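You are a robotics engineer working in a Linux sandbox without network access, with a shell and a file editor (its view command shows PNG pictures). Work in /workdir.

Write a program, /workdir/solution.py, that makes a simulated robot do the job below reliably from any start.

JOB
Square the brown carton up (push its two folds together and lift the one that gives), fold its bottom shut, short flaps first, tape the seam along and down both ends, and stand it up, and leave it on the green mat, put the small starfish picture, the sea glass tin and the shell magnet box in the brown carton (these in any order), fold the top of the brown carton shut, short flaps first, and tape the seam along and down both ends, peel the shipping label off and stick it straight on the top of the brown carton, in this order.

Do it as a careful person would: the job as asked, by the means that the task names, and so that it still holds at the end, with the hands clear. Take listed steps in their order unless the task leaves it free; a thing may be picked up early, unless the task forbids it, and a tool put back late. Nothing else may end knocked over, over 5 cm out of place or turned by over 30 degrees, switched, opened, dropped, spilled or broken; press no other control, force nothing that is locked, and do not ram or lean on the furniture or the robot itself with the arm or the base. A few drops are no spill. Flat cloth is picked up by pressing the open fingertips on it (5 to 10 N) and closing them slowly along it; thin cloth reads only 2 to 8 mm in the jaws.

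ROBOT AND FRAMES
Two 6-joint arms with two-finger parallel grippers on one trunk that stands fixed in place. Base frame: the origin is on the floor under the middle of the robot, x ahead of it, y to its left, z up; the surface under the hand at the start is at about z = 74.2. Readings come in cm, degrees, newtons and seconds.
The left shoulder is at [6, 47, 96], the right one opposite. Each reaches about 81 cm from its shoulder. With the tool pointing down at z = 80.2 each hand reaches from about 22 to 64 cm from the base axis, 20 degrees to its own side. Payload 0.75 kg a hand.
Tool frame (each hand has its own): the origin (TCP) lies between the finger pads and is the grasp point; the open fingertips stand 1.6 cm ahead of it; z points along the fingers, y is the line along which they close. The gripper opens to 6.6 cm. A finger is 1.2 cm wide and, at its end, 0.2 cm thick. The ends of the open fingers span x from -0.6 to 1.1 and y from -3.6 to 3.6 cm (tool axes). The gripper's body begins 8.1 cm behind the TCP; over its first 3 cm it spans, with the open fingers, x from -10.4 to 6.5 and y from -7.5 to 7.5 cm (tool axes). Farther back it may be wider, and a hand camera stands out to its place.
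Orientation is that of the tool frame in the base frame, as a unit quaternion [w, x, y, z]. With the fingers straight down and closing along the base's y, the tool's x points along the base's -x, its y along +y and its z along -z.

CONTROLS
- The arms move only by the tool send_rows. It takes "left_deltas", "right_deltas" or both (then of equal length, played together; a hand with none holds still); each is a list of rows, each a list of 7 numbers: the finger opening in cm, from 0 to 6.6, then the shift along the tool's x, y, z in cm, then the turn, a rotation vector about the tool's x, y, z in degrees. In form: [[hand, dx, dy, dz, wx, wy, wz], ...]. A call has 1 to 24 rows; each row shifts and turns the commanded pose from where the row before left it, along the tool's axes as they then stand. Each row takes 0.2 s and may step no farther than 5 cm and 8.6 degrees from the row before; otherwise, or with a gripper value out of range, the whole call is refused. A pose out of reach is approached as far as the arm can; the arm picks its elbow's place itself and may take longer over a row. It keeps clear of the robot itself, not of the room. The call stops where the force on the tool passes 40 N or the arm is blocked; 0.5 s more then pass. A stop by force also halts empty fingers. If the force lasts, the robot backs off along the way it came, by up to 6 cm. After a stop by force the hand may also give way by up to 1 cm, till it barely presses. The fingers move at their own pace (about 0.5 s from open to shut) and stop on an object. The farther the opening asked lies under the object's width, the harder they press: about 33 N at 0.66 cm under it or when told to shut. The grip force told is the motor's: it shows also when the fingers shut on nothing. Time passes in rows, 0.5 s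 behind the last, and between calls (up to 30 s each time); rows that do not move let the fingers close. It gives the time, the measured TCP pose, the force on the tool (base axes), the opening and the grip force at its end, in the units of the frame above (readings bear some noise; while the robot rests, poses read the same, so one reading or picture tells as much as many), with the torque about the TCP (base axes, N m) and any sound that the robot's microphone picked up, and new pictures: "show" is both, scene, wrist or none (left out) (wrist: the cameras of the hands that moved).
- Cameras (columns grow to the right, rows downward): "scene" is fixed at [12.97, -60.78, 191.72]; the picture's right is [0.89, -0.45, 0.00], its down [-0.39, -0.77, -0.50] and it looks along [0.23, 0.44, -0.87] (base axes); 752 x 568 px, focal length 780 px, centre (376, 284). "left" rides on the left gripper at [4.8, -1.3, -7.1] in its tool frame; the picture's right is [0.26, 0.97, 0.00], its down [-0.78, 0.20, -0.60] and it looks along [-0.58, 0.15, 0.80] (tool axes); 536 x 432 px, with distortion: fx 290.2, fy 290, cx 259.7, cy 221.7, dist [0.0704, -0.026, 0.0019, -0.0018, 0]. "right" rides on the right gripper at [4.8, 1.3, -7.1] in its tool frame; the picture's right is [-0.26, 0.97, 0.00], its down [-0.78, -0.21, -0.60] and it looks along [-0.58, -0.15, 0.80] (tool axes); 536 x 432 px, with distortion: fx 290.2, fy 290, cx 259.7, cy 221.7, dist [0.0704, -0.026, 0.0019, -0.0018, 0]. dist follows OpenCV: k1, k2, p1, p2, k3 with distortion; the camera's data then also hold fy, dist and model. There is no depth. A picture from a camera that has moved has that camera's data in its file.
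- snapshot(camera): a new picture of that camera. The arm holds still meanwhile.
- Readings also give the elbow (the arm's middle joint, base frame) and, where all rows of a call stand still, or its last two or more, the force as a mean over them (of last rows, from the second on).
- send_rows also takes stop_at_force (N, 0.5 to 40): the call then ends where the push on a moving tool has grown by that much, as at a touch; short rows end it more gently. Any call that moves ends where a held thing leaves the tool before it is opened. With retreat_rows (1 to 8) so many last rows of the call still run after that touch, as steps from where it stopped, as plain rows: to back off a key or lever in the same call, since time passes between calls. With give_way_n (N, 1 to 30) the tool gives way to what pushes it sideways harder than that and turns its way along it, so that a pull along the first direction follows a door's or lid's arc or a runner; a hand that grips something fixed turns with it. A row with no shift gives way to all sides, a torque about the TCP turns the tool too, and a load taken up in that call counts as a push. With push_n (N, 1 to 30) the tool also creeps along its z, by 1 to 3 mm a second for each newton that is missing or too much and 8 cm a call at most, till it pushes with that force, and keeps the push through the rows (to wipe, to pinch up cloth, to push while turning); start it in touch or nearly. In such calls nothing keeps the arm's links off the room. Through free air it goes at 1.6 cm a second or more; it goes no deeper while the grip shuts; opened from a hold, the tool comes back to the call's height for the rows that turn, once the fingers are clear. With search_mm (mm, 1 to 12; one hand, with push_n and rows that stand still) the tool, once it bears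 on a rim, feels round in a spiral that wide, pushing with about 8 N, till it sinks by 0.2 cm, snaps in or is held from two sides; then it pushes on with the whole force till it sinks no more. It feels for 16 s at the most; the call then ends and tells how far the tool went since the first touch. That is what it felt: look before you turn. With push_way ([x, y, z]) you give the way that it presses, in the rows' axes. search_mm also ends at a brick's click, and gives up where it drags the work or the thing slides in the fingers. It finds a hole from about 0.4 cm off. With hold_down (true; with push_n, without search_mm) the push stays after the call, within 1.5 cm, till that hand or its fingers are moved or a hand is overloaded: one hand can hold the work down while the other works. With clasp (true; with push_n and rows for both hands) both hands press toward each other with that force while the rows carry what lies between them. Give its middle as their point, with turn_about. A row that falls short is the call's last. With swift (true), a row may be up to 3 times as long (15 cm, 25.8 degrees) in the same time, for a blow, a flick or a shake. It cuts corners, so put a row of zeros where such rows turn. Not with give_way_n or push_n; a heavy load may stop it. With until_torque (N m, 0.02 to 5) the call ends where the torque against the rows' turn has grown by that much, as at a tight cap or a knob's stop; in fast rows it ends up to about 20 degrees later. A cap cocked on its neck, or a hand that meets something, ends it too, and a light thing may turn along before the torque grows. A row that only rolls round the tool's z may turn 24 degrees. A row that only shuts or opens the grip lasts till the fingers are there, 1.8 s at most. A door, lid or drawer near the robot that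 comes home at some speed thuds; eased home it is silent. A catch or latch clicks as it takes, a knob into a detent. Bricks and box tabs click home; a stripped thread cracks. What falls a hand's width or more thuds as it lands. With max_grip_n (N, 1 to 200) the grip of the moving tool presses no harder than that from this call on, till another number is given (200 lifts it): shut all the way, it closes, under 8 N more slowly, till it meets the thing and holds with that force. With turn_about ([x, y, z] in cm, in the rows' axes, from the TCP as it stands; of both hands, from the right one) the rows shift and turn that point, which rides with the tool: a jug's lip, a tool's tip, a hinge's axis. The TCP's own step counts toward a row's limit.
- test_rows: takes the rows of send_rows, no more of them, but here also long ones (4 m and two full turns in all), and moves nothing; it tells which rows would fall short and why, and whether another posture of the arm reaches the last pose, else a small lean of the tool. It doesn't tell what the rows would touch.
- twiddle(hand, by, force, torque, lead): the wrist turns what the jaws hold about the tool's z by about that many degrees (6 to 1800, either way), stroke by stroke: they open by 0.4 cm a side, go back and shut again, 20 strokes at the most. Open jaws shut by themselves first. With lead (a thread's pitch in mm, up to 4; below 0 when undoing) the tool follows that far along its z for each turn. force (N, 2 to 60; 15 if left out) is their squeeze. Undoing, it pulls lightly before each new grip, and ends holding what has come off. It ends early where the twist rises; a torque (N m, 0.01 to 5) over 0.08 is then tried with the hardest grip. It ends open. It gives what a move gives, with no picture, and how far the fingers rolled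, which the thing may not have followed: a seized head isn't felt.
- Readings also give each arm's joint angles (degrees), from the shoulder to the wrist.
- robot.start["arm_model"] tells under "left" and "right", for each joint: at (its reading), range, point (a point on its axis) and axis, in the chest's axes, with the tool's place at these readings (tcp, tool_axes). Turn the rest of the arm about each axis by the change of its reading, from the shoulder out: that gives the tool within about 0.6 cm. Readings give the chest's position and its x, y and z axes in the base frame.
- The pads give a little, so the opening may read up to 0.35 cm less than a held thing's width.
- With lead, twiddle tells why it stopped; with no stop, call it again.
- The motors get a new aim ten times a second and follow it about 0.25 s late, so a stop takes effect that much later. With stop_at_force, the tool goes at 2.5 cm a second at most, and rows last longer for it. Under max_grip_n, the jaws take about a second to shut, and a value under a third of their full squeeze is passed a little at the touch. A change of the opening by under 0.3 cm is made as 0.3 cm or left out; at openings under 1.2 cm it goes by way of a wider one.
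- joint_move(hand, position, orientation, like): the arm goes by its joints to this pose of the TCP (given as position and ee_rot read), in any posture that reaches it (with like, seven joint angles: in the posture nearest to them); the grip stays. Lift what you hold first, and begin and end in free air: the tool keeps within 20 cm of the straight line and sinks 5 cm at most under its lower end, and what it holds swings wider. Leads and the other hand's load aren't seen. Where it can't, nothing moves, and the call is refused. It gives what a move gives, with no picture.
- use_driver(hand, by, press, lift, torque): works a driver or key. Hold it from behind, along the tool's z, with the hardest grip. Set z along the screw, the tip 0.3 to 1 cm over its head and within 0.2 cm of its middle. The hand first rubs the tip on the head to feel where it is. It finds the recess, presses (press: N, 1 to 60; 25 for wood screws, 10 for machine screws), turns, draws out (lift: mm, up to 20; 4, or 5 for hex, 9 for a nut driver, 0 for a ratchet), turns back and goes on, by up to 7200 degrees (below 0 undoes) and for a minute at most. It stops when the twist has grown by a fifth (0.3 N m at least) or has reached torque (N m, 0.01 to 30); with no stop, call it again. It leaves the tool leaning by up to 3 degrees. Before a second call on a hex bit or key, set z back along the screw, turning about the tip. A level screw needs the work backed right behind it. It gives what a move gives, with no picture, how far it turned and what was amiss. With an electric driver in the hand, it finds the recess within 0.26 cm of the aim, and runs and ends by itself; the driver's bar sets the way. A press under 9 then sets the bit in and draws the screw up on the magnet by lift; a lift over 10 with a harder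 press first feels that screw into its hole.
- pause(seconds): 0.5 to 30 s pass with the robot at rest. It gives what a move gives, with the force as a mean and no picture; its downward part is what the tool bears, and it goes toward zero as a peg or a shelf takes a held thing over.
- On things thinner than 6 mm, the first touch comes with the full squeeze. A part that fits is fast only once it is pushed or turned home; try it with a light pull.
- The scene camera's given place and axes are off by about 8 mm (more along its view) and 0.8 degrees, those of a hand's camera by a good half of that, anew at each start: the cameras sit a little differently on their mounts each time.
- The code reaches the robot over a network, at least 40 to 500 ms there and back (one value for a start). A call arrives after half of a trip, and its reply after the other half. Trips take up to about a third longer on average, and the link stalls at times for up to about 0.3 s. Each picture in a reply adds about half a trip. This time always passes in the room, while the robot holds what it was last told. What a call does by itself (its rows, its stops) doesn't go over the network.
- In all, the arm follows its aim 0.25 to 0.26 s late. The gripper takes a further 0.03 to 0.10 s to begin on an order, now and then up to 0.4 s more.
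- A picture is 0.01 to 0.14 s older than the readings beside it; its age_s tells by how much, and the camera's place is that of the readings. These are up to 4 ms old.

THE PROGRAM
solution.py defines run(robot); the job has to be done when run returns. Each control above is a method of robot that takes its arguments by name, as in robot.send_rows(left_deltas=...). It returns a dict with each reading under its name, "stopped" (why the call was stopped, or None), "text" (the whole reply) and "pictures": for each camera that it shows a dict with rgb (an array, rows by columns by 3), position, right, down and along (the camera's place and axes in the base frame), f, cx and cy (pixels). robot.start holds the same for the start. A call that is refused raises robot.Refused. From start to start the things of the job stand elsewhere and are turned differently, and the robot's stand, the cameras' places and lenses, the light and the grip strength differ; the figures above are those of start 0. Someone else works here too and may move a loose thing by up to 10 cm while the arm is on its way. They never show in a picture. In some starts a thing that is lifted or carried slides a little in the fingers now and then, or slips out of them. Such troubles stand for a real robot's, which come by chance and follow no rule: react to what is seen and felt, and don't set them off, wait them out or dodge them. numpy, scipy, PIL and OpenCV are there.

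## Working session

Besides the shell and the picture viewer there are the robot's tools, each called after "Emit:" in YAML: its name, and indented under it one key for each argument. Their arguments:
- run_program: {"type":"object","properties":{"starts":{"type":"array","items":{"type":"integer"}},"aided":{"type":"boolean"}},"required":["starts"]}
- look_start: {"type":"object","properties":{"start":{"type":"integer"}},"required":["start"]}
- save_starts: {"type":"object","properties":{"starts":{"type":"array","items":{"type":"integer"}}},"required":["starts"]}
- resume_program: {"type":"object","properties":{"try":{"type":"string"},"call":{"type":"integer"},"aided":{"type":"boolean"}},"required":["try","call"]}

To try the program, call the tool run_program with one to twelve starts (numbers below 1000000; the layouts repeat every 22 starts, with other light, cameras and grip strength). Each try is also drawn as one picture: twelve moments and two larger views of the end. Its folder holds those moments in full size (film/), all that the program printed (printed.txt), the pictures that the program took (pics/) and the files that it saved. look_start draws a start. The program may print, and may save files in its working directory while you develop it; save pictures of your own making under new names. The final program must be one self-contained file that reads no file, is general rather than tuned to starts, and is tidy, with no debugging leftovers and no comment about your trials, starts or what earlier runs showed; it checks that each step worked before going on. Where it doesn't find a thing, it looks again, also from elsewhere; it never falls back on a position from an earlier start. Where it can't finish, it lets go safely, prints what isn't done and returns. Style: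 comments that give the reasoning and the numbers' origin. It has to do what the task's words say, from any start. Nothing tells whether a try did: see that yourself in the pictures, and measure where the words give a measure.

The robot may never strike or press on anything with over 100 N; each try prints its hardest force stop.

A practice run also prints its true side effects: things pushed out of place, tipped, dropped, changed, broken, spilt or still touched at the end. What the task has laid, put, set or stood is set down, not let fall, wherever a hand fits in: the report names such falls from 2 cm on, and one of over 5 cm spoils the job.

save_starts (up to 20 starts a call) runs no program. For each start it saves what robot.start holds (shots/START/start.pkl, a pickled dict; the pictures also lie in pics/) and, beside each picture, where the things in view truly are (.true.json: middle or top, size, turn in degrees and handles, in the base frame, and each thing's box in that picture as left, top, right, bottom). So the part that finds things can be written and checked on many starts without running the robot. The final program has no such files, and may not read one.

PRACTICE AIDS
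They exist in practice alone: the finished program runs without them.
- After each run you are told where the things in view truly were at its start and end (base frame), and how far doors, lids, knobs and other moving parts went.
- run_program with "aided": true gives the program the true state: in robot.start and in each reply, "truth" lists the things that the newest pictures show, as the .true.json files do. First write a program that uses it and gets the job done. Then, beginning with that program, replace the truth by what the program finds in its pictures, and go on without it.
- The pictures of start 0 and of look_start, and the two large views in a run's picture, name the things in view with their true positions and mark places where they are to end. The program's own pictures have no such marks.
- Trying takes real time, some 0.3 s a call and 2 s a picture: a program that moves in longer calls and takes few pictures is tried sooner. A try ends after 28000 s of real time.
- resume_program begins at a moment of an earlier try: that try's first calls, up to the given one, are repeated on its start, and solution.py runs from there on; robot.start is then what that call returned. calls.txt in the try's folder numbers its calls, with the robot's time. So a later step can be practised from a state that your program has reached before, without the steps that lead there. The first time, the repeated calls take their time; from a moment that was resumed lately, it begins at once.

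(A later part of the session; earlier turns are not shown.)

```bash
cd /workdir && cat src/a_geom.py src/b_arm.py
```

```text
import contextlib
import functools

import cv2
import numpy as np
from scipy.spatial.transform import Rotation

# ----------------------------------------------------------------------------
# Geometry.  Lengths are in cm, angles in degrees, poses are 4 x 4 matrices.
# ----------------------------------------------------------------------------
X, Y, Z = np.eye(3)
SIGNS = np.array([(a, b, c) for a in (-1, 1) for b in (-1, 1) for c in (-1, 1)])
inv = np.linalg.inv
norm = np.linalg.norm


class Trouble(Exception):
    """A step did not work."""


class Shortfall(Trouble):
    """An arm did not get where it was sent."""


class Slipped(Trouble):
    """A hand has lost what it held."""


def vec(*a):
    return np.array(a, float)


def unit(v):
    return np.asarray(v, float) / norm(v)


def cos(deg):
    return np.cos(np.radians(deg))


def sin(deg):
    return np.sin(np.radians(deg))


def wrap(deg, period=360):
    return (deg + period / 2) % period - period / 2


def heading(v):
    return np.degrees(np.arctan2(v[1], v[0]))


def rot(axis, deg):
    return rot_exp(unit(axis) * deg)


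def rot_exp(w):
    return cv2.Rodrigues(np.radians(np.asarray(w, float)))[0]


def rot_log(R):
    return np.degrees(Rotation.from_matrix(R).as_rotvec())


def axes(z, x=None, y=None):
    """The rotation with this z axis and with x (or y) as near to the given one as can be."""
    z = unit(z)
    x = unit(np.cross(y, z)) if x is None else unit(x - z * (x @ z))
    return np.column_stack([x, np.cross(z, x), z])


def pose(p=(0, 0, 0), R=np.eye(3)):
    M = np.eye(4)
    M[:3, :3], M[:3, 3] = R, p
    return M


def place(M, p):
    return np.asarray(p, float) @ M[:3, :3].T + M[:3, 3]


def level_pose(x, y, turn, z=0.0):
    return pose((x, y, z), rot(Z, turn))


def block(M, half):
    return place(M, SIGNS * half)


def shifted(M, d):
    return pose(M[:3, 3] + d, M[:3, :3])


def blend(A, B, t):
    return pose(A[:3, 3] * (1 - t) + B[:3, 3] * t, A[:3, :3] @ rot_exp(rot_log(A[:3, :3].T @ B[:3, :3]) * t))


def steps_between(A, B, step, turn):
    far, angle = norm(A[:3, 3] - B[:3, 3]), norm(rot_log(A[:3, :3].T @ B[:3, :3]))
    return int(max(1, np.ceil(far / step), np.ceil(angle / turn)))


def densify(paths, step, turn):
    """Fill in poses along paths of equal length, which stay in time with each other."""
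    out = [[] for _ in paths]
    for i in range(len(paths[0]) - 1):
        n = max(steps_between(p[i], p[i + 1], step, turn) for p in paths)
        for o, p in zip(out, paths):
            o += [blend(p[i], p[i + 1], k / n) for k in range(1, n + 1)]
    return out


def solve(misses, start, scale, rounds=8):
    """Gauss-Newton: the numbers that make the misses least, where misses far over scale count little."""
    p = vec(*start)
    for _ in range(rounds):
        now = misses(p)
        slopes = np.array([(misses(p + d) - now) / 1e-5 for d in 1e-5 * np.eye(len(p))])
        weighted = slopes / (1 + (now / scale) ** 2)
        p = p - np.linalg.solve(weighted @ slopes.T + 1e-9 * np.eye(len(p)), weighted @ now)
    return p


# ----------------------------------------------------------------------------
# The arms: kinematics, collision model and a planner for moves in free air.
# Link lengths and ranges are those of robot.start["arm_model"].
# ----------------------------------------------------------------------------
TABLE = 74.0
LINKS = (((0, 0, 0), Z), ((0, 0, 0), Y), ((6, 0, 30), Y), ((0, 0, 20), Z), ((0, 0, 10), Y), ((0, 0, 10.5), Z))
LOW, HIGH = vec(-175, -104, 2, -175, -105, -175), vec(175, 70, 178, 175, 126, 175)
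SLACK = -2.5  # a path may pass a limit by so many degrees; the hand then stays up to 2 cm off it
SWEEP = vec(1, 1, 0.8, 0.35, 0.4, 0.25)  # about the cm that the hand sweeps for a degree of each joint
GIVE = vec(0.33, 0.2, 0.22, 0.6, 0.3, 2.5)  # degrees that each joint yields to a N m (lag against torque read)
TIP = vec(0.25, 0, 1.6)  # middle of the fingertips, tool frame
PLINTH = (pose((-10, 0, 70)), vec(26, 70, 14))  # the robot's own platform


PARK = vec(-60, -15, 125, 0, 55, 0)  # beside the table, out of the scene camera's way


def tip_at(p, R):
    return pose(p - R @ TIP, R)


def pointing(toward, tilt, x):
    """Tool axes with the fingers tipped from straight down toward a level direction, and the camera's side at x."""
    return axes(toward * sin(tilt) - Z * cos(tilt), x=x)


class Arm:
    def __init__(self, name):
        self.name = name
        self.side = 1 if name == "left" else -1
        self.shoulder = vec(6, 47 * self.side, 96)
        self.signs = vec(-1, 1, 1, -1, 1, -1) if name == "left" else np.ones(6)
        self.camera = pose((4.8, -1.26 * self.side, -7.14),
                           axes((-0.577, 0.153 * self.side, 0.802), x=vec(0.256 * self.side, 0.967, 0)))
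        self.adjust(np.zeros(16))
        self.q = self.q_read = self.read = self.motors = self.told = self.sent = self.force = None
        self.width = self.grip = 6.6
        self.lean, self.trim = np.zeros(6), np.zeros(6)  # see command()
        self.push = np.zeros(3)  # force to exert, base axes
        self.carry()

    def carry(self, least=-1.0, balls=(), weight=0.0, balance=TIP, point=TIP):
        """Say what the hand holds (tool frame): the opening under which it is lost, its shape as balls
        (x, y, z, radius), its weight and where that acts, and the point that works on other things.
        """
        self.least, self.load = least, np.reshape(balls, (-1, 4))
        self.weight, self.balance, self.point = weight, balance, point

    def adjust(self, errors):
        """Take on the calibration: what the joints' zeros, the shoulder and the camera's seat are off by."""
        self.zero = errors[:6]
        self.base = pose(self.shoulder + errors[6:9], rot_exp((*errors[9:11], 0)))
        self.mount = pose(R=rot_exp((*errors[14:], 0))) @ self.camera @ pose(errors[11:14])

    def take_reading(self, reply):
        w, x, y, z = reply[self.name + "_ee_rot"]
        self.told = pose(reply[self.name + "_position"], Rotation.from_quat([x, y, z, w]).as_matrix())
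        self.motors = np.delete(np.array(reply[self.name + "_joint angles"], float), 2)  # the third never turns
        self.q_read = self.motors + self.zero
        self.read = self.fk(self.q_read)
        self.force = np.array(reply[self.name + "_wrist_force"], float)
        self.width = reply[self.name + "_gripper_width"]

    @property
    def aim(self):
        return self.fk(self.q)

    def frames(self, Q):
        """Origins and axes of the six joints and of the tool, for each row of joint angles."""
        A = np.radians(np.atleast_2d(Q) * self.signs)
        p, R, out = np.tile(self.base[:3, 3], (len(A), 1)), np.tile(self.base[:3, :3], (len(A), 1, 1)), []
        for k, (offset, axis) in enumerate(LINKS):
            p = p + R @ vec(*offset)
            R = R @ Rotation.from_rotvec(A[:, k:k + 1] * axis).as_matrix()
            out.append((p, R))
        return out + [(p + 9.5 * R[:, :, 2], R)]

    def fk(self, q):
        p, R = self.frames(q)[-1]
        return pose(p[0], R[0])

    def ik(self, M):
        """Both elbow-up solutions (wrist flipped or not), and the reach that is left over."""
        M = inv(self.base) @ M
        w = M[:3, 3] - 20 * M[:3, 2]
        upper, fore, kink = np.hypot(6, 30), 30.0, heading((30, 6))
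        d = np.clip(norm(w), 5, upper + fore - 1e-3)
        waist = heading(w)
        bend = np.degrees(np.arccos((d * d - upper ** 2 - fore ** 2) / (2 * upper * fore)))
        lift = np.degrees(np.arccos((d * d + upper ** 2 - fore ** 2) / (2 * upper * d)))
        shoulder, elbow = heading((w[2], norm(w[:2]))) - lift - kink, bend + kink
        W = (rot(Z, waist) @ rot(Y, shoulder + elbow)).T @ M[:3, :3]
        a, b, c = heading(W[:2, 2]), np.degrees(np.arccos(np.clip(W[2, 2], -1, 1))), heading((-W[2, 0], W[2, 1]))
        wrists = ((a, b, c), (wrap(a + 180), -b, wrap(c + 180)))
        return [vec(waist, shoulder, elbow, *t) * self.signs for t in wrists], upper + fore - norm(w)

    def lag(self):
        """How far the working point is short of its aim."""
        return place(self.aim, self.point) - place(self.read, self.point)

    def reaching(self, point):
        """The easiest pose with the fingertips at a point: tipped away from the shoulder, short of a straight wrist."""
        away = (point - self.shoulder) * (1, 1, 0)
        return tip_at(point, pointing(unit(away), np.interp(norm(away), (32, 54), (3, 25)), -away))

    def follow(self, q, path):
        """Joint angles along the path, from q on, and their least margin to a limit in degrees."""
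        Q, margin = [], np.inf
        for M in path:
            options, spare = self.ik(M)
            q = min((q + wrap(s - q) for s in options), key=lambda s: np.abs(s - q).sum())
            margin = min(margin, (q - self.zero - LOW).min(), (HIGH - q + self.zero).min(), 5 * spare)
            Q.append(q)
        return np.clip(Q, LOW + self.zero + 1, HIGH + self.zero - 1), margin

    def leads_into(self, path):
        """Whether the hand is at the start of a path, in a posture that keeps all of it in range."""
        near = steps_between(self.aim, path[0], 3, 12) == 1
        return near and self.follow(self.q, densify([[self.aim] + path], 1, 3)[0])[1] >= SLACK

    def posture(self, path):
        """Joint angles along a path in the wrist posture that keeps all of it in range, and their margin."""
        dense = [path[0]] + densify([path], 3, 6)[0]
        options = [self.follow(q, dense) for q in self.ik(path[0])[0]]
        return max(options, key=lambda o: 100 * min(o[1], 8) - np.abs((o[0][0] - self.q) * SWEEP).sum())

    def room(self, path, boxes):
        """The least room in cm to obstacles, to joint limits and to a straight wrist; the fingers may touch the table."""
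        Q, margin = self.posture(path)
        return min(margin / 4, np.abs(Q[:, 4]).min() / 7, self.clearance(Q, boxes, fingers=False).min())

    def roomiest(self, paths, boxes, enough):
        """The first path that has room enough, or else the one with the most."""
        rooms = []
        for path in paths:
            rooms.append(self.room(path, boxes))
            if rooms[-1] >= enough:
                break
        return paths[int(np.argmax(rooms))]

    def command(self, q):
        """The pose to send so that the joints come to rest at q.

        Each joint stays behind its command by its friction, on the side that it last moved to, and
        the shoulder also sags with the arm's weight.  The figures are a fit to the joint readings
        after free moves; uncorrected they come to 2 cm at full reach.  trim holds the remainder.
        """
        self.lean = np.clip(self.lean + (q - self.q) / 0.2, -1, 1)
        self.q = q
        f = self.frames(q)
        out = [(f[k][0][0] - self.shoulder) @ f[0][1][0, :, 0] for k in (2, 4, 6)]
        weight = vec(0.091, 0.1, 0.042) @ out  # N m at the shoulder, from elbow, wrist and tool
        friction = vec(0.12, 0.52 + 0.055 * weight, 0.36, 0.18, 0.2, 0.2)
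        sag = vec(0, 0.145 * weight - 0.45, 0.1, 0, 0, 0)
        at = f[6][0][0] + np.array([self.point, self.balance]) @ f[6][1][0].T
        forces = np.array([self.push, self.weight * Z])
        torque = [(R[0] @ axis) @ np.cross(at - p[0], forces).sum(0) / 100 for (p, R), (_, axis) in zip(f, LINKS)]
        motors = q - self.zero + self.lean * friction - sag + self.trim + GIVE * self.signs * torque
        return pose(self.shoulder) @ inv(self.base) @ self.fk(motors)

    def balls(self, Q):
        """Centres and radii of balls that cover fingers, gripper, cameras, load and links."""
        w = self.grip / 2
        hand = [(x, s * (w + y), z, r) for s in (-1, 1)
                for x, y, z, r in ((0.25, 0.2, 1, 0.7), (0, 0.7, -1.5, 1.2), (0, 1.3, -5, 2))]
        hand += [(0, y, -10.3, 2.6) for y in (-5, 0, 5)]
        hand += [(-7.6, 0, -10.6, 3.2), (-4, 0, -12, 2.5), (4.8, 0, -8.8, 2.4), (0, 0, -14.5, 3.6), (0, 0, -20, 4)]
        hand = np.vstack([hand, self.load])
        f = self.frames(Q)
        centres, radii = [f[6][0][:, None] + np.einsum("nij,kj->nki", f[6][1], hand[:, :3])], list(hand[:, 3])
        for a, b, shares, r in ((2, 4, (0, 0.2, 0.4, 0.6, 0.8), 4), (1, 2, (0.4, 0.7), 5)):
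            centres.append(np.stack([f[a][0] * (1 - t) + f[b][0] * t for t in shares], 1))
            radii += [r] * len(shares)
        return np.concatenate(centres, 1), np.array(radii)

    def shape(self):
        """Corners of convex parts that cover the arm as it stands: the two fingers first."""
        f = [pose(p[0], R[0]) for p, R in self.frames(self.q_read)]
        fingers = [np.vstack([block(f[6] @ pose((0.25, s * (self.width / 2 + 0.15), 1.5)), (1.0, 0.4, 0.3)),
                              block(f[6] @ pose((0, s * (self.width / 2 + 1.5), -6)), (2.8, 2.0, 0.1))]) for s in (-1, 1)]
        hand = [block(f[6] @ pose((x, 0, z)), half) for x, z, half in
                ((0, -9.5, (3.5, 8, 3.5)), (-2, -11.5, (9.5, 3.5, 4)), (0, -18, (4, 4.5, 6)))]
        return fingers + hand + [np.vstack([block(f[a], 4.5), block(f[b], 5.5)]) for a, b in ((4, 2), (2, 1))]

    def clearance(self, Q, boxes, other=None, fingers=True):
        """Free space round the arm for each row of joint angles; boxes are (pose, half sizes)."""
        P, r = self.balls(Q)
        free = (P[..., 2] - TABLE - r)[:, 0 if fingers else 6:].min(1)
        base = (pose(self.shoulder - Z * 6), vec(9, 9, 10))
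        for M, half in [PLINTH, base] + boxes:
            e = np.abs((P - M[:3, 3]) @ M[:3, :3]) - half
            gaps = norm(np.maximum(e, 0), axis=-1) + np.minimum(e.max(-1), 0) - r
            free = np.minimum(free, gaps[:, :-2 if M is base[0] else None].min(1))  # the upper arm sits on the base
        # From about 0.15 N m on, a load swivels between the fingers: that counts as an obstacle too.
        twist = np.cross(self.balance, self.frames(Q)[-1][1][:, 2])[:, 1] * self.weight
        free = np.minimum(free, 15 - np.abs(twist))
        if other:
            C, s = other.balls(other.q_read)
            free = np.minimum(free, (norm(P[:, :, None] - C[0], axis=-1) - r[:, None] - s).min((1, 2)) - 1.5)
        return free


def joint_line(corners, step):
    out = [corners[0][None]]
    for a, b in zip(corners, corners[1:]):
        out.append(np.linspace(a, b, int(np.abs((b - a) * SWEEP).sum() / step) + 2)[1:])
    return np.vstack(out)


def plan(start, goal, clearance, margin=3.0):
    """Corners of a short joint path that keeps the margin, except close to its two ends."""
    ends, rng = clearance(np.array([start, goal])), np.random.default_rng(0)

    def keeps_clear(Q):
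        allowed = [c - 0.3 + 0.12 * np.abs((Q - q) * SWEEP).sum(1) for c, q in zip(ends, (start, goal))]
        return clearance(Q) >= np.minimum(margin, np.minimum(*allowed))

    for spread in (0, 6, 12, 24, 48):  # up to two corners, ever farther from the straight line and mostly above it
        aside = rng.normal(size=(150 if spread else 1, 6)) / np.sqrt(SWEEP) - (0, 1, 0, 0, 0, 0)
        vias = np.clip(np.linspace(start, goal, len(aside)) + spread * aside, LOW + 8, HIGH - 8)
        nodes = np.vstack([start, goal, vias[keeps_clear(vias)]])
        is_free = functools.cache(lambda a, b: keeps_clear(joint_line(nodes[[a, b]], 3)).all())
        lengths = norm((nodes[:, None] - nodes) * SWEEP, axis=-1)
        lengths += 3 * (lengths > 0)  # what a corner costs
        for index in np.argsort(lengths[0][:, None] + lengths + lengths[1], axis=None):
            a, b = divmod(int(index), len(nodes))
            if is_free(0, a) and is_free(b, 1) and is_free(a, b):
                return list(nodes[list(dict.fromkeys((0, a, b, 1)))])
    raise Trouble("no free way for the arm")


class Mover:
    """Moves both arms to poses in the base frame."""

    def __init__(self, robot):
        self.robot = robot
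        self.left, self.right = self.arms = Arm("left"), Arm("right")
        self.heard = ""  # the sounds since a step last cleared this
        self.take(robot.start)
        for arm in self.arms:
            arm.q = arm.q_read

    def take(self, reply):
        self.reply = reply
        self.heard += "".join(line for line in reply.get("text", "").splitlines() if line.startswith("heard"))
        for arm in self.arms:
            arm.take_reading(reply)

    def other(self, arm):
        return self.left if arm is self.right else self.right

    def obstacles(self):
        return []

    def jump(self, arm, q):
        """Go straight to joint angles, by the joints.  False if the robot refuses that."""
        sent = arm.command(q)
        x, y, z, w = Rotation.from_matrix(sent[:3, :3]).as_quat().tolist()
        try:
            self.take(self.robot.joint_move(hand=arm.name, position=sent[:3, 3].tolist(), orientation=[w, x, y, z],
                                            like=np.insert(q - arm.zero, 2, 0).tolist()))
        except self.robot.Refused:
            return False
        arm.sent = sent
        return True

    def anchor(self, arm):
        """Rows are relative, so the commanded pose has to be known: a joint move in place sets it."""
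        arm.trim, arm.sent = np.zeros(6), arm.told
        self.jump(arm, arm.q_read)

    def play(self, tracks, push=None, **options):
        """Play joint paths of equal length, {arm: rows of joint angles}; push ramps to {arm: force}."""
        arms, done, count = list(tracks), 0, len(next(iter(tracks.values())))
        ramps = {arm: np.linspace(arm.push, force, count + 1)[1:] for arm, force in (push or {}).items()}
        while done < count:
            rows, index = {arm: [] for arm in arms}, []
            for k in range(done, count):
                if len(index) > 21:  # a call takes 24 rows, and a step may have to be split in three
                    break
                for arm, ramp in ramps.items():
                    arm.push = ramp[k]
                split = densify([[arm.sent, arm.command(tracks[arm][k])] for arm in arms], 4.9, 8.4)
                for arm, poses in zip(arms, split):
                    for M in poses:
                        D, arm.sent = inv(arm.sent) @ M, M
                        rows[arm].append([float(arm.grip), *D[:3, 3].tolist(), *rot_log(D[:3, :3]).tolist()])
                index += [k] * len(split[0])
            self.take(self.robot.send_rows(**{arm.name + "_deltas": rows[arm] for arm in arms}, **options))
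            done, stopped = index[-1] + 1, self.reply["stopped"]
            if stopped:  # that makes the measured pose the commanded one, also for a hand that was holding still
                for arm in self.arms:
                    arm.q, arm.sent = arm.q_read if arm in arms else arm.q, arm.told
                holding = {arm: arm.push for arm in self.arms if arm not in arms and arm.push.any()}
                if holding and "held thing left" in stopped:
                    self.press(holding)
            for arm in arms:
                if arm.width < arm.least:
                    arm.carry()
                    arm.push = 0 * Z
                    raise Slipped("the %s hand lost its hold" % arm.name)
            if stopped:
                if "held thing left" not in stopped:
                    raise (Shortfall if "blocked" in stopped else Trouble)("the arm was stopped: " + stopped)
                # That stop also comes when card slides out from between open fingers, which does no harm.
                done = int(np.argmin(sum(np.abs((tracks[arm][:done] - arm.q) * SWEEP).sum(1) for arm in arms))) + 1
                done = min(max(done, index[0] + 1), count - 1) if index[0] < count - 1 else count
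            elif "out of reach" in self.reply["text"]:
                goals = {arm: tracks[arm][done - 1] for arm in arms}
                for arm in arms:
                    self.anchor(arm)
                if any(steps_between(arm.read, arm.fk(q), 3, 12) > 1 or np.abs(arm.q - q).max() > 45 for arm, q in goals.items()):
                    raise Shortfall("a pose was out of reach")
                for arm, q in goals.items():
                    arm.q = q

    def go(self, paths, step=2.0, turn=6.0, **options):
        """Straight moves through {arm: pose or list of poses}; step and turn are those of one row."""
        lists = [[arm.aim] + (p if isinstance(p, list) else [p]) for arm, p in paths.items()]
        tracks = {}
        for arm, path in zip(paths, densify(lists, step, turn)):
            tracks[arm], margin = arm.follow(arm.q, path)
            if margin < SLACK:
                raise Trouble("the path is out of the %s arm's range" % arm.name)
        self.play(tracks, **options)

    def nudge(self, arm, d, step=1.0):
        self.go({arm: shifted(arm.aim, d)}, step)

    def settle(self, *arms, within=0.2):
        """In free air: take out what the readings show to be left of the lag."""
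        for _ in range(3):
            off = [arm for arm in arms if norm(arm.read[:3, 3] - arm.aim[:3, 3]) > within]
            if not off:
                break
            for arm in off:
                miss = arm.q - arm.q_read
                arm.trim = np.clip(arm.trim + miss, -3, 3)
                arm.lean = np.clip(arm.lean + miss / 0.4, -1, 1)
            self.play({arm: [arm.q] * 2 for arm in off})

    def press(self, forces, rows=5, **options):
        self.play({arm: np.array([arm.q] * rows) for arm in forces}, forces, **options)

    def feel(self, arm, way, reach):
        """Step along a way till the hand falls behind, and leave the aim at the touch.  False if nothing is there.

        The forces read are mostly friction; 5 mm of lag are about 2 N.
        """
        first, lags = arm.aim, []
        for gone in np.arange(0.8, reach, 0.35):
            self.go({arm: shifted(first, way * gone)}, 0.2)
            lags.append(arm.lag() @ way)
            if lags[-1] > min(lags[-4:]) + 0.5:
                arm.q = arm.follow(arm.q, [shifted(first, way * (gone - lags[-1] + min(lags[-4:])))])[0][0]
                return True
        return False

    def creep(self, arm, goal):
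        """Go to a pose in short steps, each worth about 10 N if it meets something.  False if it does."""
        way = unit(goal[:3, 3] - arm.aim[:3, 3])
        for M in densify([[arm.aim, goal]], 0.6, 3)[0]:
            self.go({arm: M})
            if arm.lag() @ way > 0.7:
                arm.q = arm.q_read
                return False
        return True

    def let_up(self, *arms):
        """End a push before the hands move on, or they would drag what they pressed."""
        self.go({arm: shifted(arm.aim, -0.8 * unit(arm.push)) for arm in arms}, 0.3, push={arm: 0 * Z for arm in arms})

    def set_grip(self, width, *arms, **options):
        for arm in arms:
            arm.grip = width
        self.play({arm: np.array([arm.q] * 3) for arm in arms}, **options)

    def travel(self, arm, goal, then=(), grip=None):
        """Go round all obstacles to joint angles, or to a pose in a posture that suits the poses to come."""
        if goal.ndim == 2:
            (goal, *_), margin = arm.posture([goal] + list(then))
            if margin < SLACK:
                raise Trouble("the path is out of the %s arm's range" % arm.name)
        arm.grip, arm.trim, boxes = arm.grip if grip is None else grip, arm.trim / 2, self.obstacles()
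        for last_try in (False, False, True):
            corners = plan(arm.q, goal, lambda Q: arm.clearance(Q, boxes, self.other(arm)))
            try:
                return self.trace(arm, corners)
            except Shortfall:
                if last_try:
                    raise

    def trace(self, arm, corners):
        """Follow straight lines between joint angles."""
        rows, step = [], 2 if arm.weight > 2 else 3.5  # far out, the shoulder cannot lift a load fast
        for leg in zip(corners, corners[1:]):
            Q = joint_line(leg, 0.6)
            p, R = arm.frames(Q)[-1]
            straight, last = np.nonzero(np.abs(Q[:, 4]) < 12)[0], 0
            for k in range(1, len(Q)):
                if len(straight) and k == straight[0] + 1:  # rows cannot steer a wrist that is nearly straight
                    self.play({arm: rows + [Q[k - 1]]})
                    rows, last = [], straight[-1] if self.jump(arm, Q[straight[-1]]) else k - 1
                if k > last and (k == len(Q) - 1 or np.trace(R[last].T @ R[k + 1]) < 1 + 2 * cos(7.3)
                                 or norm(p[k + 1] - p[last]) > step or np.abs(Q[k + 1] - Q[last]).max() > 9):
                    rows, last = rows + [Q[k]], k
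        self.play({arm: rows or [corners[-1]]})

    def approach(self, paths, grip):
        """Bring the hands to the first poses of {arm: path}."""
        for arm, path in paths.items():
            self.travel(arm, path[0], path[1:], grip)
        self.settle(*paths)

    def park(self, *arms):
        for arm in arms:
            if np.abs(arm.q - PARK).max() > 5:
                self.travel(arm, PARK)
```

```bash
cd /workdir && cat src/c_view.py src/d_things.py
```

```text
# ----------------------------------------------------------------------------
# Pictures: colour maps, and the fit of a painted model to them.
# ----------------------------------------------------------------------------
TABLE_TOP = np.array([(x, y, TABLE) for x in (23, 59) for y in (-58, 58)])  # the part that is in plain view
USUAL_RATIOS = np.array([(-0.04, -0.03), (0.18, -0.32), (-0.42, -0.18)])  # of table, carton and mat: see tones()


def ramp(value, low, high):
    return np.clip((value - low) / (high - low), 0, 1)


def tones(log):
    """Log colour as brightness, at half weight because shadows change it, and two ratios that they do not."""
    return log.mean(-1) / 2, log[..., 0] - log[..., 1], log[..., 2] - log[..., 1]


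class View:
    """A picture, straightened to that of a pinhole camera, and the camera's pose."""

    def __init__(self, picture, cast=(0, 0)):
        f = picture["f"]
        self.K = np.array([[f, 0, picture["cx"]], [0, picture.get("fy", f), picture["cy"]], [0, 0, 1]])
        self.rgb = cv2.undistort(np.ascontiguousarray(picture["rgb"]), self.K, vec(*picture.get("dist", [0] * 5)))
        self.pose = pose(picture["position"], axes(picture["along"], x=vec(*picture["right"])))
        self.clear = cv2.erode(np.float32(self.rgb.max(2) > 0), np.ones((7, 7)), borderValue=0)
        log = np.log(cv2.GaussianBlur(self.rgb.astype(np.float32), (0, 0), 0.7) + 8)
        self.shade, self.redness, self.blueness = _, red, blue = tones(log - np.float32((cast[0], 0, cast[1])))
        self.card = ramp(red - blue, 0.2, 0.4)  # carton 0.5, tape 1.0, table and paper under 0.2
        self.paper = 1 - self.card
        self.orange = ramp(red - blue, 0.7, 0.9)
        self.blue = ramp(blue - red, 0.3, 0.5) * ramp(blue, 0.1, 0.18)  # the gun's hub and handle
        green = ramp(-red - blue, 0.2, 0.45) * ramp(-blue, 0.02, 0.07)
        self.green = cv2.morphologyEx(green, cv2.MORPH_CLOSE, np.ones((5, 5)))  # across the mat's grid lines
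        self.mat = np.maximum(self.green, self.card / 2)  # under the carton there may or may not be mat

    def cast(self):
        """The camera's colour cast: by how much the two ratios are off, on what is lit but not dazzling."""
        usable = (self.paint([(TABLE_TOP, 1)]) > 0) & (self.shade > 2.15) & (self.rgb.max(2) < 250)
        off = np.dstack([self.redness, self.blueness])[usable][:, None] - USUAL_RATIOS
        return np.median(off[np.arange(len(off)), norm(off, axis=2).argmin(1)], 0) if len(off) > 2000 else (0, 0)

    def hide(self, shapes):
        """Leave out what these parts of the robot may cover, except where it has a thing's colour."""
        coloured = np.maximum.reduce([self.card, self.green, self.blue]) > 0.5
        self.clear *= (self.paint([(corners, 1) for corners in shapes]) == 0) | coloured

    def pixels(self, points):
        c = place(inv(self.pose), points) @ self.K.T
        return c[..., :2] / np.maximum(c[..., 2:], 0.1)

    def at_level(self, pixels, z):
        pixels = np.asarray(pixels, float)
        rays = np.concatenate([pixels, np.ones_like(pixels[..., :1])], -1) @ (self.pose[:3, :3] @ inv(self.K)).T
        return self.pose[:3, 3] + rays * (z - self.pose[2, 3]) / np.minimum(rays[..., 2:], -1e-3)

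    def sample(self, image, points, border=cv2.BORDER_CONSTANT):
        uv = self.pixels(points).astype(np.float32).reshape(-1, points.shape[-2], 2)
        out = cv2.remap(image, uv[..., 0], uv[..., 1], cv2.INTER_LINEAR, borderMode=border)
        return out.reshape(points.shape[:-1] + image.shape[2:])

    def outline(self, corners):
        """The convex outline in pixels of a set of corners, without what lies behind the camera."""
        depth = (corners - self.pose[:3, 3]) @ self.pose[:3, 2] - 3
        if depth.min() < 0:
            i, k = np.nonzero((depth[:, None] > 0) & (depth < 0))
            cuts = corners[i] + (corners[k] - corners[i]) * (depth[i] / (depth[i] - depth[k]))[:, None]
            corners = np.vstack([corners[depth > 0], cuts])
        return cv2.convexHull(self.pixels(corners).astype(np.float32))[:, 0] if len(corners) else np.zeros((1, 2))

    def paint(self, parts, corner=(0, 0), size=None, scale=1.0):
        """The number of the last of the parts, (corners, number), that covers each pixel of a window."""
        image = np.zeros(size or self.clear.shape, np.uint8)
        for corners, number in parts:
            points = (self.outline(corners) + 0.5 - corner) * scale - 0.5
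            cv2.fillPoly(image, [np.round(points * 16).astype(np.int32)], number, shift=4)
        return image

    def search(self, kind, centre, reach, turns, cell, hidden=False):
        """Correlate a thing's pattern with the picture seen from above: the best (x, y, turn) and its score."""
        image, (pattern, corner) = np.dstack([getattr(self, name) for name in kind.maps]), kind.pattern(cell)
        shown = (self.clear > 0) & np.logical_not(hidden)
        bare = shown & (self.card < 0.5) & (self.paint([(TABLE_TOP, 1)]) > 0)
        table = np.median(image[bare if bare.sum() > 2000 else shown], 0)
        image = np.where(shown[..., None], image, table).astype(np.float32)
        if kind.maps[0] == "shade":  # shadows, and the dark beyond the table's edge, would outweigh a pale thing
            image[..., 0] = np.maximum(image[..., 0], table[0] + pattern[..., 0].min() - 0.1)
        spare, best = int(reach / cell), (None, -np.inf)
        xs, ys = (corner[k] + cell * np.arange(-spare, pattern.shape[1 - k] + spare) for k in (0, 1))
        spots = np.stack(np.meshgrid(xs, ys, [kind.level]), -1)[:, :, 0]
        for turn in turns:
            M = level_pose(*centre[:2], turn)
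            seen = cv2.GaussianBlur(self.sample(image, place(M, spots), cv2.BORDER_REPLICATE), (0, 0), 0.2 / cell)
            gain = cv2.matchTemplate(seen, pattern, cv2.TM_CCOEFF) / ((pattern - pattern.mean((0, 1))) ** 2).sum()
            likeness = cv2.matchTemplate(seen, pattern, cv2.TM_CCOEFF_NORMED) ** 2 + 1e-6
            score = 2 * gain * likeness / (likeness + gain ** 2)  # 1 only for the same pattern at the same contrast
            row, column = np.unravel_index(score.argmax(), score.shape)
            if score.max() > best[1]:
                best = vec(*place(M, cell * vec(column - spare, row - spare, 0))[:2], turn), score.max()
        return best

    def find(self, kind, centre, reach, hidden):
        """The likeliest pose of a thing within reach of centre, and its score: 0 if it is not fully in the picture."""
        rough, _ = self.search(kind, centre, reach, kind.turns, 0.4, hidden)
        fine, score = self.search(kind, rough, 1.2, rough[2] + np.arange(-7, 7.1, 1), 0.1, hidden)
        corners = np.vstack([corners for corners, _ in kind.at(level_pose(*fine))])
        return level_pose(*fine), score * (self.sample(self.clear, corners[None]).mean() > 0.7)

    def match(self, maps, parts_of, start, spread, levels=(8, 4, 2, 1)):
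        """Fit the numbers of a model, known to about spread, so that its parts 1, 2... cover maps 1, 2...

        Gauss-Newton on blurred pictures, from coarse to fine.  Returns the numbers and the share of
        the model's visible area that agrees with the picture.
        """
        p, spread, shape = vec(*start), vec(*spread), np.array(self.clear.shape[::-1])

        def corners(p):
            return np.clip(self.pixels(np.vstack([c for c, _ in parts_of(p)])), -shape, 2 * shape)

        for level in levels:
            at = corners(p)
            low = np.clip(at.min(0) - 5 * level - 3, 0, shape - 8).astype(int)
            size = np.maximum((np.minimum(at.max(0) + 5 * level + 3, shape) - low) // level, 1).astype(int)
            window = np.s_[low[1]:low[1] + size[1] * level, low[0]:low[0] + size[0] * level]

            def shrink(image):
                return cv2.GaussianBlur(cv2.resize(image, tuple(size), interpolation=cv2.INTER_AREA), (0, 0), 1)

            def painted(p):
                image = self.paint(parts_of(p), low, (3 * size[1], 3 * size[0]), 3 / level)
                return np.array([shrink(np.float32(image == k + 1)) for k in range(len(maps))])

            care = shrink(self.clear[window])
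            seen = np.array([shrink((m * self.clear)[window]) for m in maps]) / np.maximum(care, 0.05)
            nudges = [d / 100 for d in np.diag(spread)]
            nudges = [d * min(100, level / max(norm(corners(p + d) - at, axis=1).mean(), 1e-6)) / 2 for d in nudges]
            for _ in range(8):
                model = painted(p)
                slopes = np.array([((painted(p + d) - painted(p - d)) * care).ravel() / (2 * d.sum()) for d in nudges])
                weight = 0.5 * level ** 2  # at full size this trusts each 15 px of outline to 0.7 px
                step = np.linalg.solve(weight * slopes @ slopes.T + np.diag(spread ** -2),
                                       weight * slopes @ ((seen - model) * care).ravel() + (start - p) / spread ** 2)
                p = p + step
                if (np.abs(step) < 0.2 * np.sum(nudges, 0)).all():
                    break
        self.misfit = float((np.abs(seen - model) * care).sum() * level ** 2)
        return p, float((np.minimum(seen, model) * care).sum() / max((model * care).sum(), 20))


# ----------------------------------------------------------------------------
# The things of the job, as measured in pictures of them.
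# ----------------------------------------------------------------------------
MAT = 74.2  # height of the mat's top
HALF_LONG, HALF_SHORT, HALF_WALL, FLAP, CARD = 11.0, 7.5, 4.8, 7.45, 0.35


def slab(xs, ys, zs):
    return np.array([(x, y, z) for x in xs for y in ys for z in np.atleast_1d(zs)], float)


def drum(x, y, radius, zs):
    return np.array([(x + radius * cos(a), y + radius * sin(a), z) for a in range(0, 360, 15) for z in np.atleast_1d(zs)])


def box(xs, ys, top, M=np.eye(4)):
    """An obstacle that stands on the table: its pose and half sizes."""
    low, high = vec(xs[0], ys[0], TABLE), vec(xs[1], ys[1], top)
    return M @ pose((low + high) / 2), (high - low) / 2


class Kind:
    """A thing's looks: convex parts, each with the values that it has in the named maps of a View.

    Its frame lies on the floor, so z is the height that a part has while the thing is on the table.
    Without maps the values are colours, for a light in which the table in the thing's shadow reads 136.
    """

    def __init__(self, name, level, parts, boxes=(), maps=None, turns=range(0, 360, 10)):
        self.name, self.level, self.parts, self.boxes, self.turns = name, level, parts, boxes, turns
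        self.maps = maps or ("shade", "redness", "blueness")
        self.values = [v if maps else tones(np.log(vec(*v) / 136)) for _, v in parts]

    def at(self, M):
        return [(place(M, corners), int(np.argmax(v)) + 1) for corners, v in self.parts]

    def pattern(self, cell):
        """The thing from above with a rim of table round it, and the place of the first pixel."""
        corners = np.vstack([c[:, :2] for c, _ in self.parts])
        low, size = corners.min(0) - 0.8, np.round((np.ptp(corners, axis=0) + 1.6) / cell).astype(int) + 1
        image = np.zeros((4 * size[1], 4 * size[0], len(self.maps)), np.float32)
        for (c, _), value in zip(self.parts, self.values):
            outline = cv2.convexHull(np.float32((c[:, :2] - low) / cell * 4 + 1.5))
            cv2.fillPoly(image, [np.round(outline * 16).astype(np.int32)], [float(v) for v in value], shift=4)
        return cv2.GaussianBlur(cv2.resize(image, tuple(size), interpolation=cv2.INTER_AREA), (0, 0), 0.2 / cell), low


WHITE = (205, 200, 198)
GREEN_MAT = Kind("green mat", MAT, [(slab((-15, 15), (-22, 22), MAT), [1])], maps=["mat"], turns=range(-30, 31, 3))
FLAT_CARTON = Kind("carton", 75, [(slab((-18.7, 18.7), (-12.3, 12.3), 75), [1])], maps=["card"], turns=range(-180, 0, 3))
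TIN = Kind("sea glass tin", 77.6, [(drum(0, 0, 2.7, 77.6), WHITE), (drum(0, 0, 2.4, 77.6), (95, 160, 170))],
           [box((-2.7, 2.7), (-2.7, 2.7), 77.6)], turns=[0])
MAGNETS = Kind("shell magnet box", 77.2,
               [(slab((-4, 4), (-2.5, 2.5), 77.2), WHITE), (slab((-4, 4), (-2.5, -1), 77.2), (135, 165, 171)),
                (slab((-3.3, 3.3), (0.5, 1.3), 77.2), (150, 148, 148))], [box((-4, 4), (-2.5, 2.5), 77.2)])
PICTURE = Kind("starfish picture", 76.6,  # sky, sea, surf, sand, the starfish and a piece of glass
               [(slab((-5, 5), ys, 76.6), colour) for ys, colour in (((1.2, 2.6), (185, 198, 205)), (
                   (-0.7, 1.2), (140, 178, 190)), ((-1.8, -0.7), WHITE), ((-2.6, -1.8), (220, 200, 170)))]
               + [(place(level_pose(2.3, 0.1, a), slab((0, 2), (-0.5, 0.5), 76.6)), (205, 175, 140)) for a in range(10, 360, 72)]
               + [(drum(-2.8, -0.7, 0.9, 76.6), (135, 188, 165))],
               [box((-5, 5), (-2.6, 2.6), 77.2)])
# x runs from the handle to the roll; the roll's axis is upright while the gun lies on the table.
GUN = Kind("tape gun", 79, [(slab((-15.35, -2.2), (-2.7, -0.7), (75.8, 77.9)), (1, 0)),
                            (drum(3.9, 0.8, 5.4, (74.6, 79.4)), (0, 1)), (drum(3.9, 0.8, 3.7, 79.6), (1, 0))],
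           [box((-15.5, 0), (-3, -0.4), 78.2), box((6, 15.5), (-6.5, 2), 80)]
           + [box((-5.4, 5.4), (-2.7, 2.7), 80, level_pose(3.9, 0.8, a)) for a in (0, 60, 120)], maps=["blue", "orange"])
# The label on its feeder; its end with the bar code stands free from x = -5.7 to -2.2.
LABEL = Kind("shipping label", 81.5,
             [(slab((-2.2, 8), (-5.7, 5.7), 81.5), (65, 65, 78)), (slab((-5.7, 5.7), (-3.8, 3.8), 81.5), WHITE),
              (slab((-4.4, -2.3), (-2.9, 2.9), 81.5), (135, 133, 131)), (slab((-0.8, 0.3), (-3.1, 3.1), 81.5), (190, 150, 145))],
             [box((-2.4, 8.6), (-6, 6), 81.6), box((-5.7, 0), (-3.8, 3.8), 81.6)])
ITEMS = (PICTURE, MAGNETS, TIN)


class Carton:
    """The carton's state.  Its frame has x along the long walls and z toward the flaps that are worked on.

    It lies on a long wall (flat at skew 2, square at 90), or stands on its top flaps, or on its bottom.
    flaps are the angles of the short (-x, +x) and the long flaps (-y, +y): 0 is straight, 90 is shut.
    """

    def __init__(self, stance, x, y, turn, skew=90, flaps=(0, 0, 0, 0)):
        self.stance, self.x, self.y, self.turn, self.skew, self.flaps = stance, x, y, turn, skew, tuple(flaps)

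    def but(self, **changes):
        return Carton(**{**vars(self), **changes})

    def changed(self, p):
        """With x, y, turn, skew and perhaps the flaps changed by these amounts."""
        flaps = np.add(self.flaps, p[4:]) if len(p) > 4 else self.flaps
        return Carton(self.stance, self.x + p[0], self.y + p[1], self.turn + p[2], self.skew + p[3], flaps)

    def off(self, other):
        """How far it is from another place, in cm; 4 degrees of turn move its ends by about 1 cm."""
        return max(norm((self.x - other.x, self.y - other.y)), abs(self.turn - other.turn) / 4)

    def squared(self, skew):
        """Opened to this skew while its lower wall stays where it is."""
        return self.changed((*self.frame[:2, 0] * HALF_SHORT * (cos(skew) - cos(self.skew)), 0, skew - self.skew))

    @property
    def frame(self):
        if self.stance == "lying":
            return level_pose(self.x, self.y, self.turn, MAT + CARD + HALF_SHORT * sin(self.skew)) @ pose(R=rot(X, 90))
        foot = FLAP + 0.15 if self.stance == "on flaps" else CARD / 2
        return level_pose(self.x, self.y, self.turn, MAT + foot + HALF_WALL)

    @property
    def rim(self):
        return self.frame @ pose(Z * HALF_WALL)

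    @property
    def top(self):
        """On the shut flaps."""
        return self.frame @ pose(Z * (HALF_WALL + CARD / 2))

    def parts(self):
        across, frame, parts = vec(cos(self.skew), sin(self.skew), 0), self.frame, []
        sides = [(s * HALF_LONG * X, across * HALF_SHORT, s * np.cross(across, Z)) for s in (-1, 1)]
        sides += [(s * HALF_SHORT * across, X * HALF_LONG, s * Y) for s in (-1, 1)]
        for (middle, along, out), angle in zip(sides, self.flaps):
            spans = [(middle - Z * HALF_WALL, Z * 2 * HALF_WALL, out)]
            spans += [(middle + Z * HALF_WALL, (Z * cos(angle) - out * sin(angle)) * FLAP, out * cos(angle) + Z * sin(angle))]
            spans += [(middle - Z * HALF_WALL, -out * FLAP, -Z) if self.stance == "on bottom" else
                      (middle - Z * HALF_WALL, -Z * FLAP, out)]
            for foot, span, face in spans:
                corners = foot + out * CARD / 2 + (SIGNS + (0, 1, 0)) @ np.array([along, span / 2, face * CARD / 2])
                parts.append((place(frame, corners), 2))
        return parts

    def bounds(self):
        corners = place(inv(self.frame), np.vstack([c for c, _ in self.parts()]))
        low, high = corners.min(0), corners.max(0)
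        return self.frame @ pose((low + high) / 2), (high - low) / 2

    def boxes(self):
        """The carton as obstacles; flaps that are spread count by themselves, as a hand may go under them."""
        boxes = [self.but(flaps=np.maximum(self.flaps, 0)).bounds()]
        for angle, (corners, _) in zip(self.flaps, self.parts()[1::3]):
            edges = (corners[[4, 2, 1]] - corners[0]).T / 2
            if angle < -10:
                boxes.append((pose(corners.mean(0), edges / norm(edges, axis=0)), norm(edges, axis=0)))
        return boxes
```

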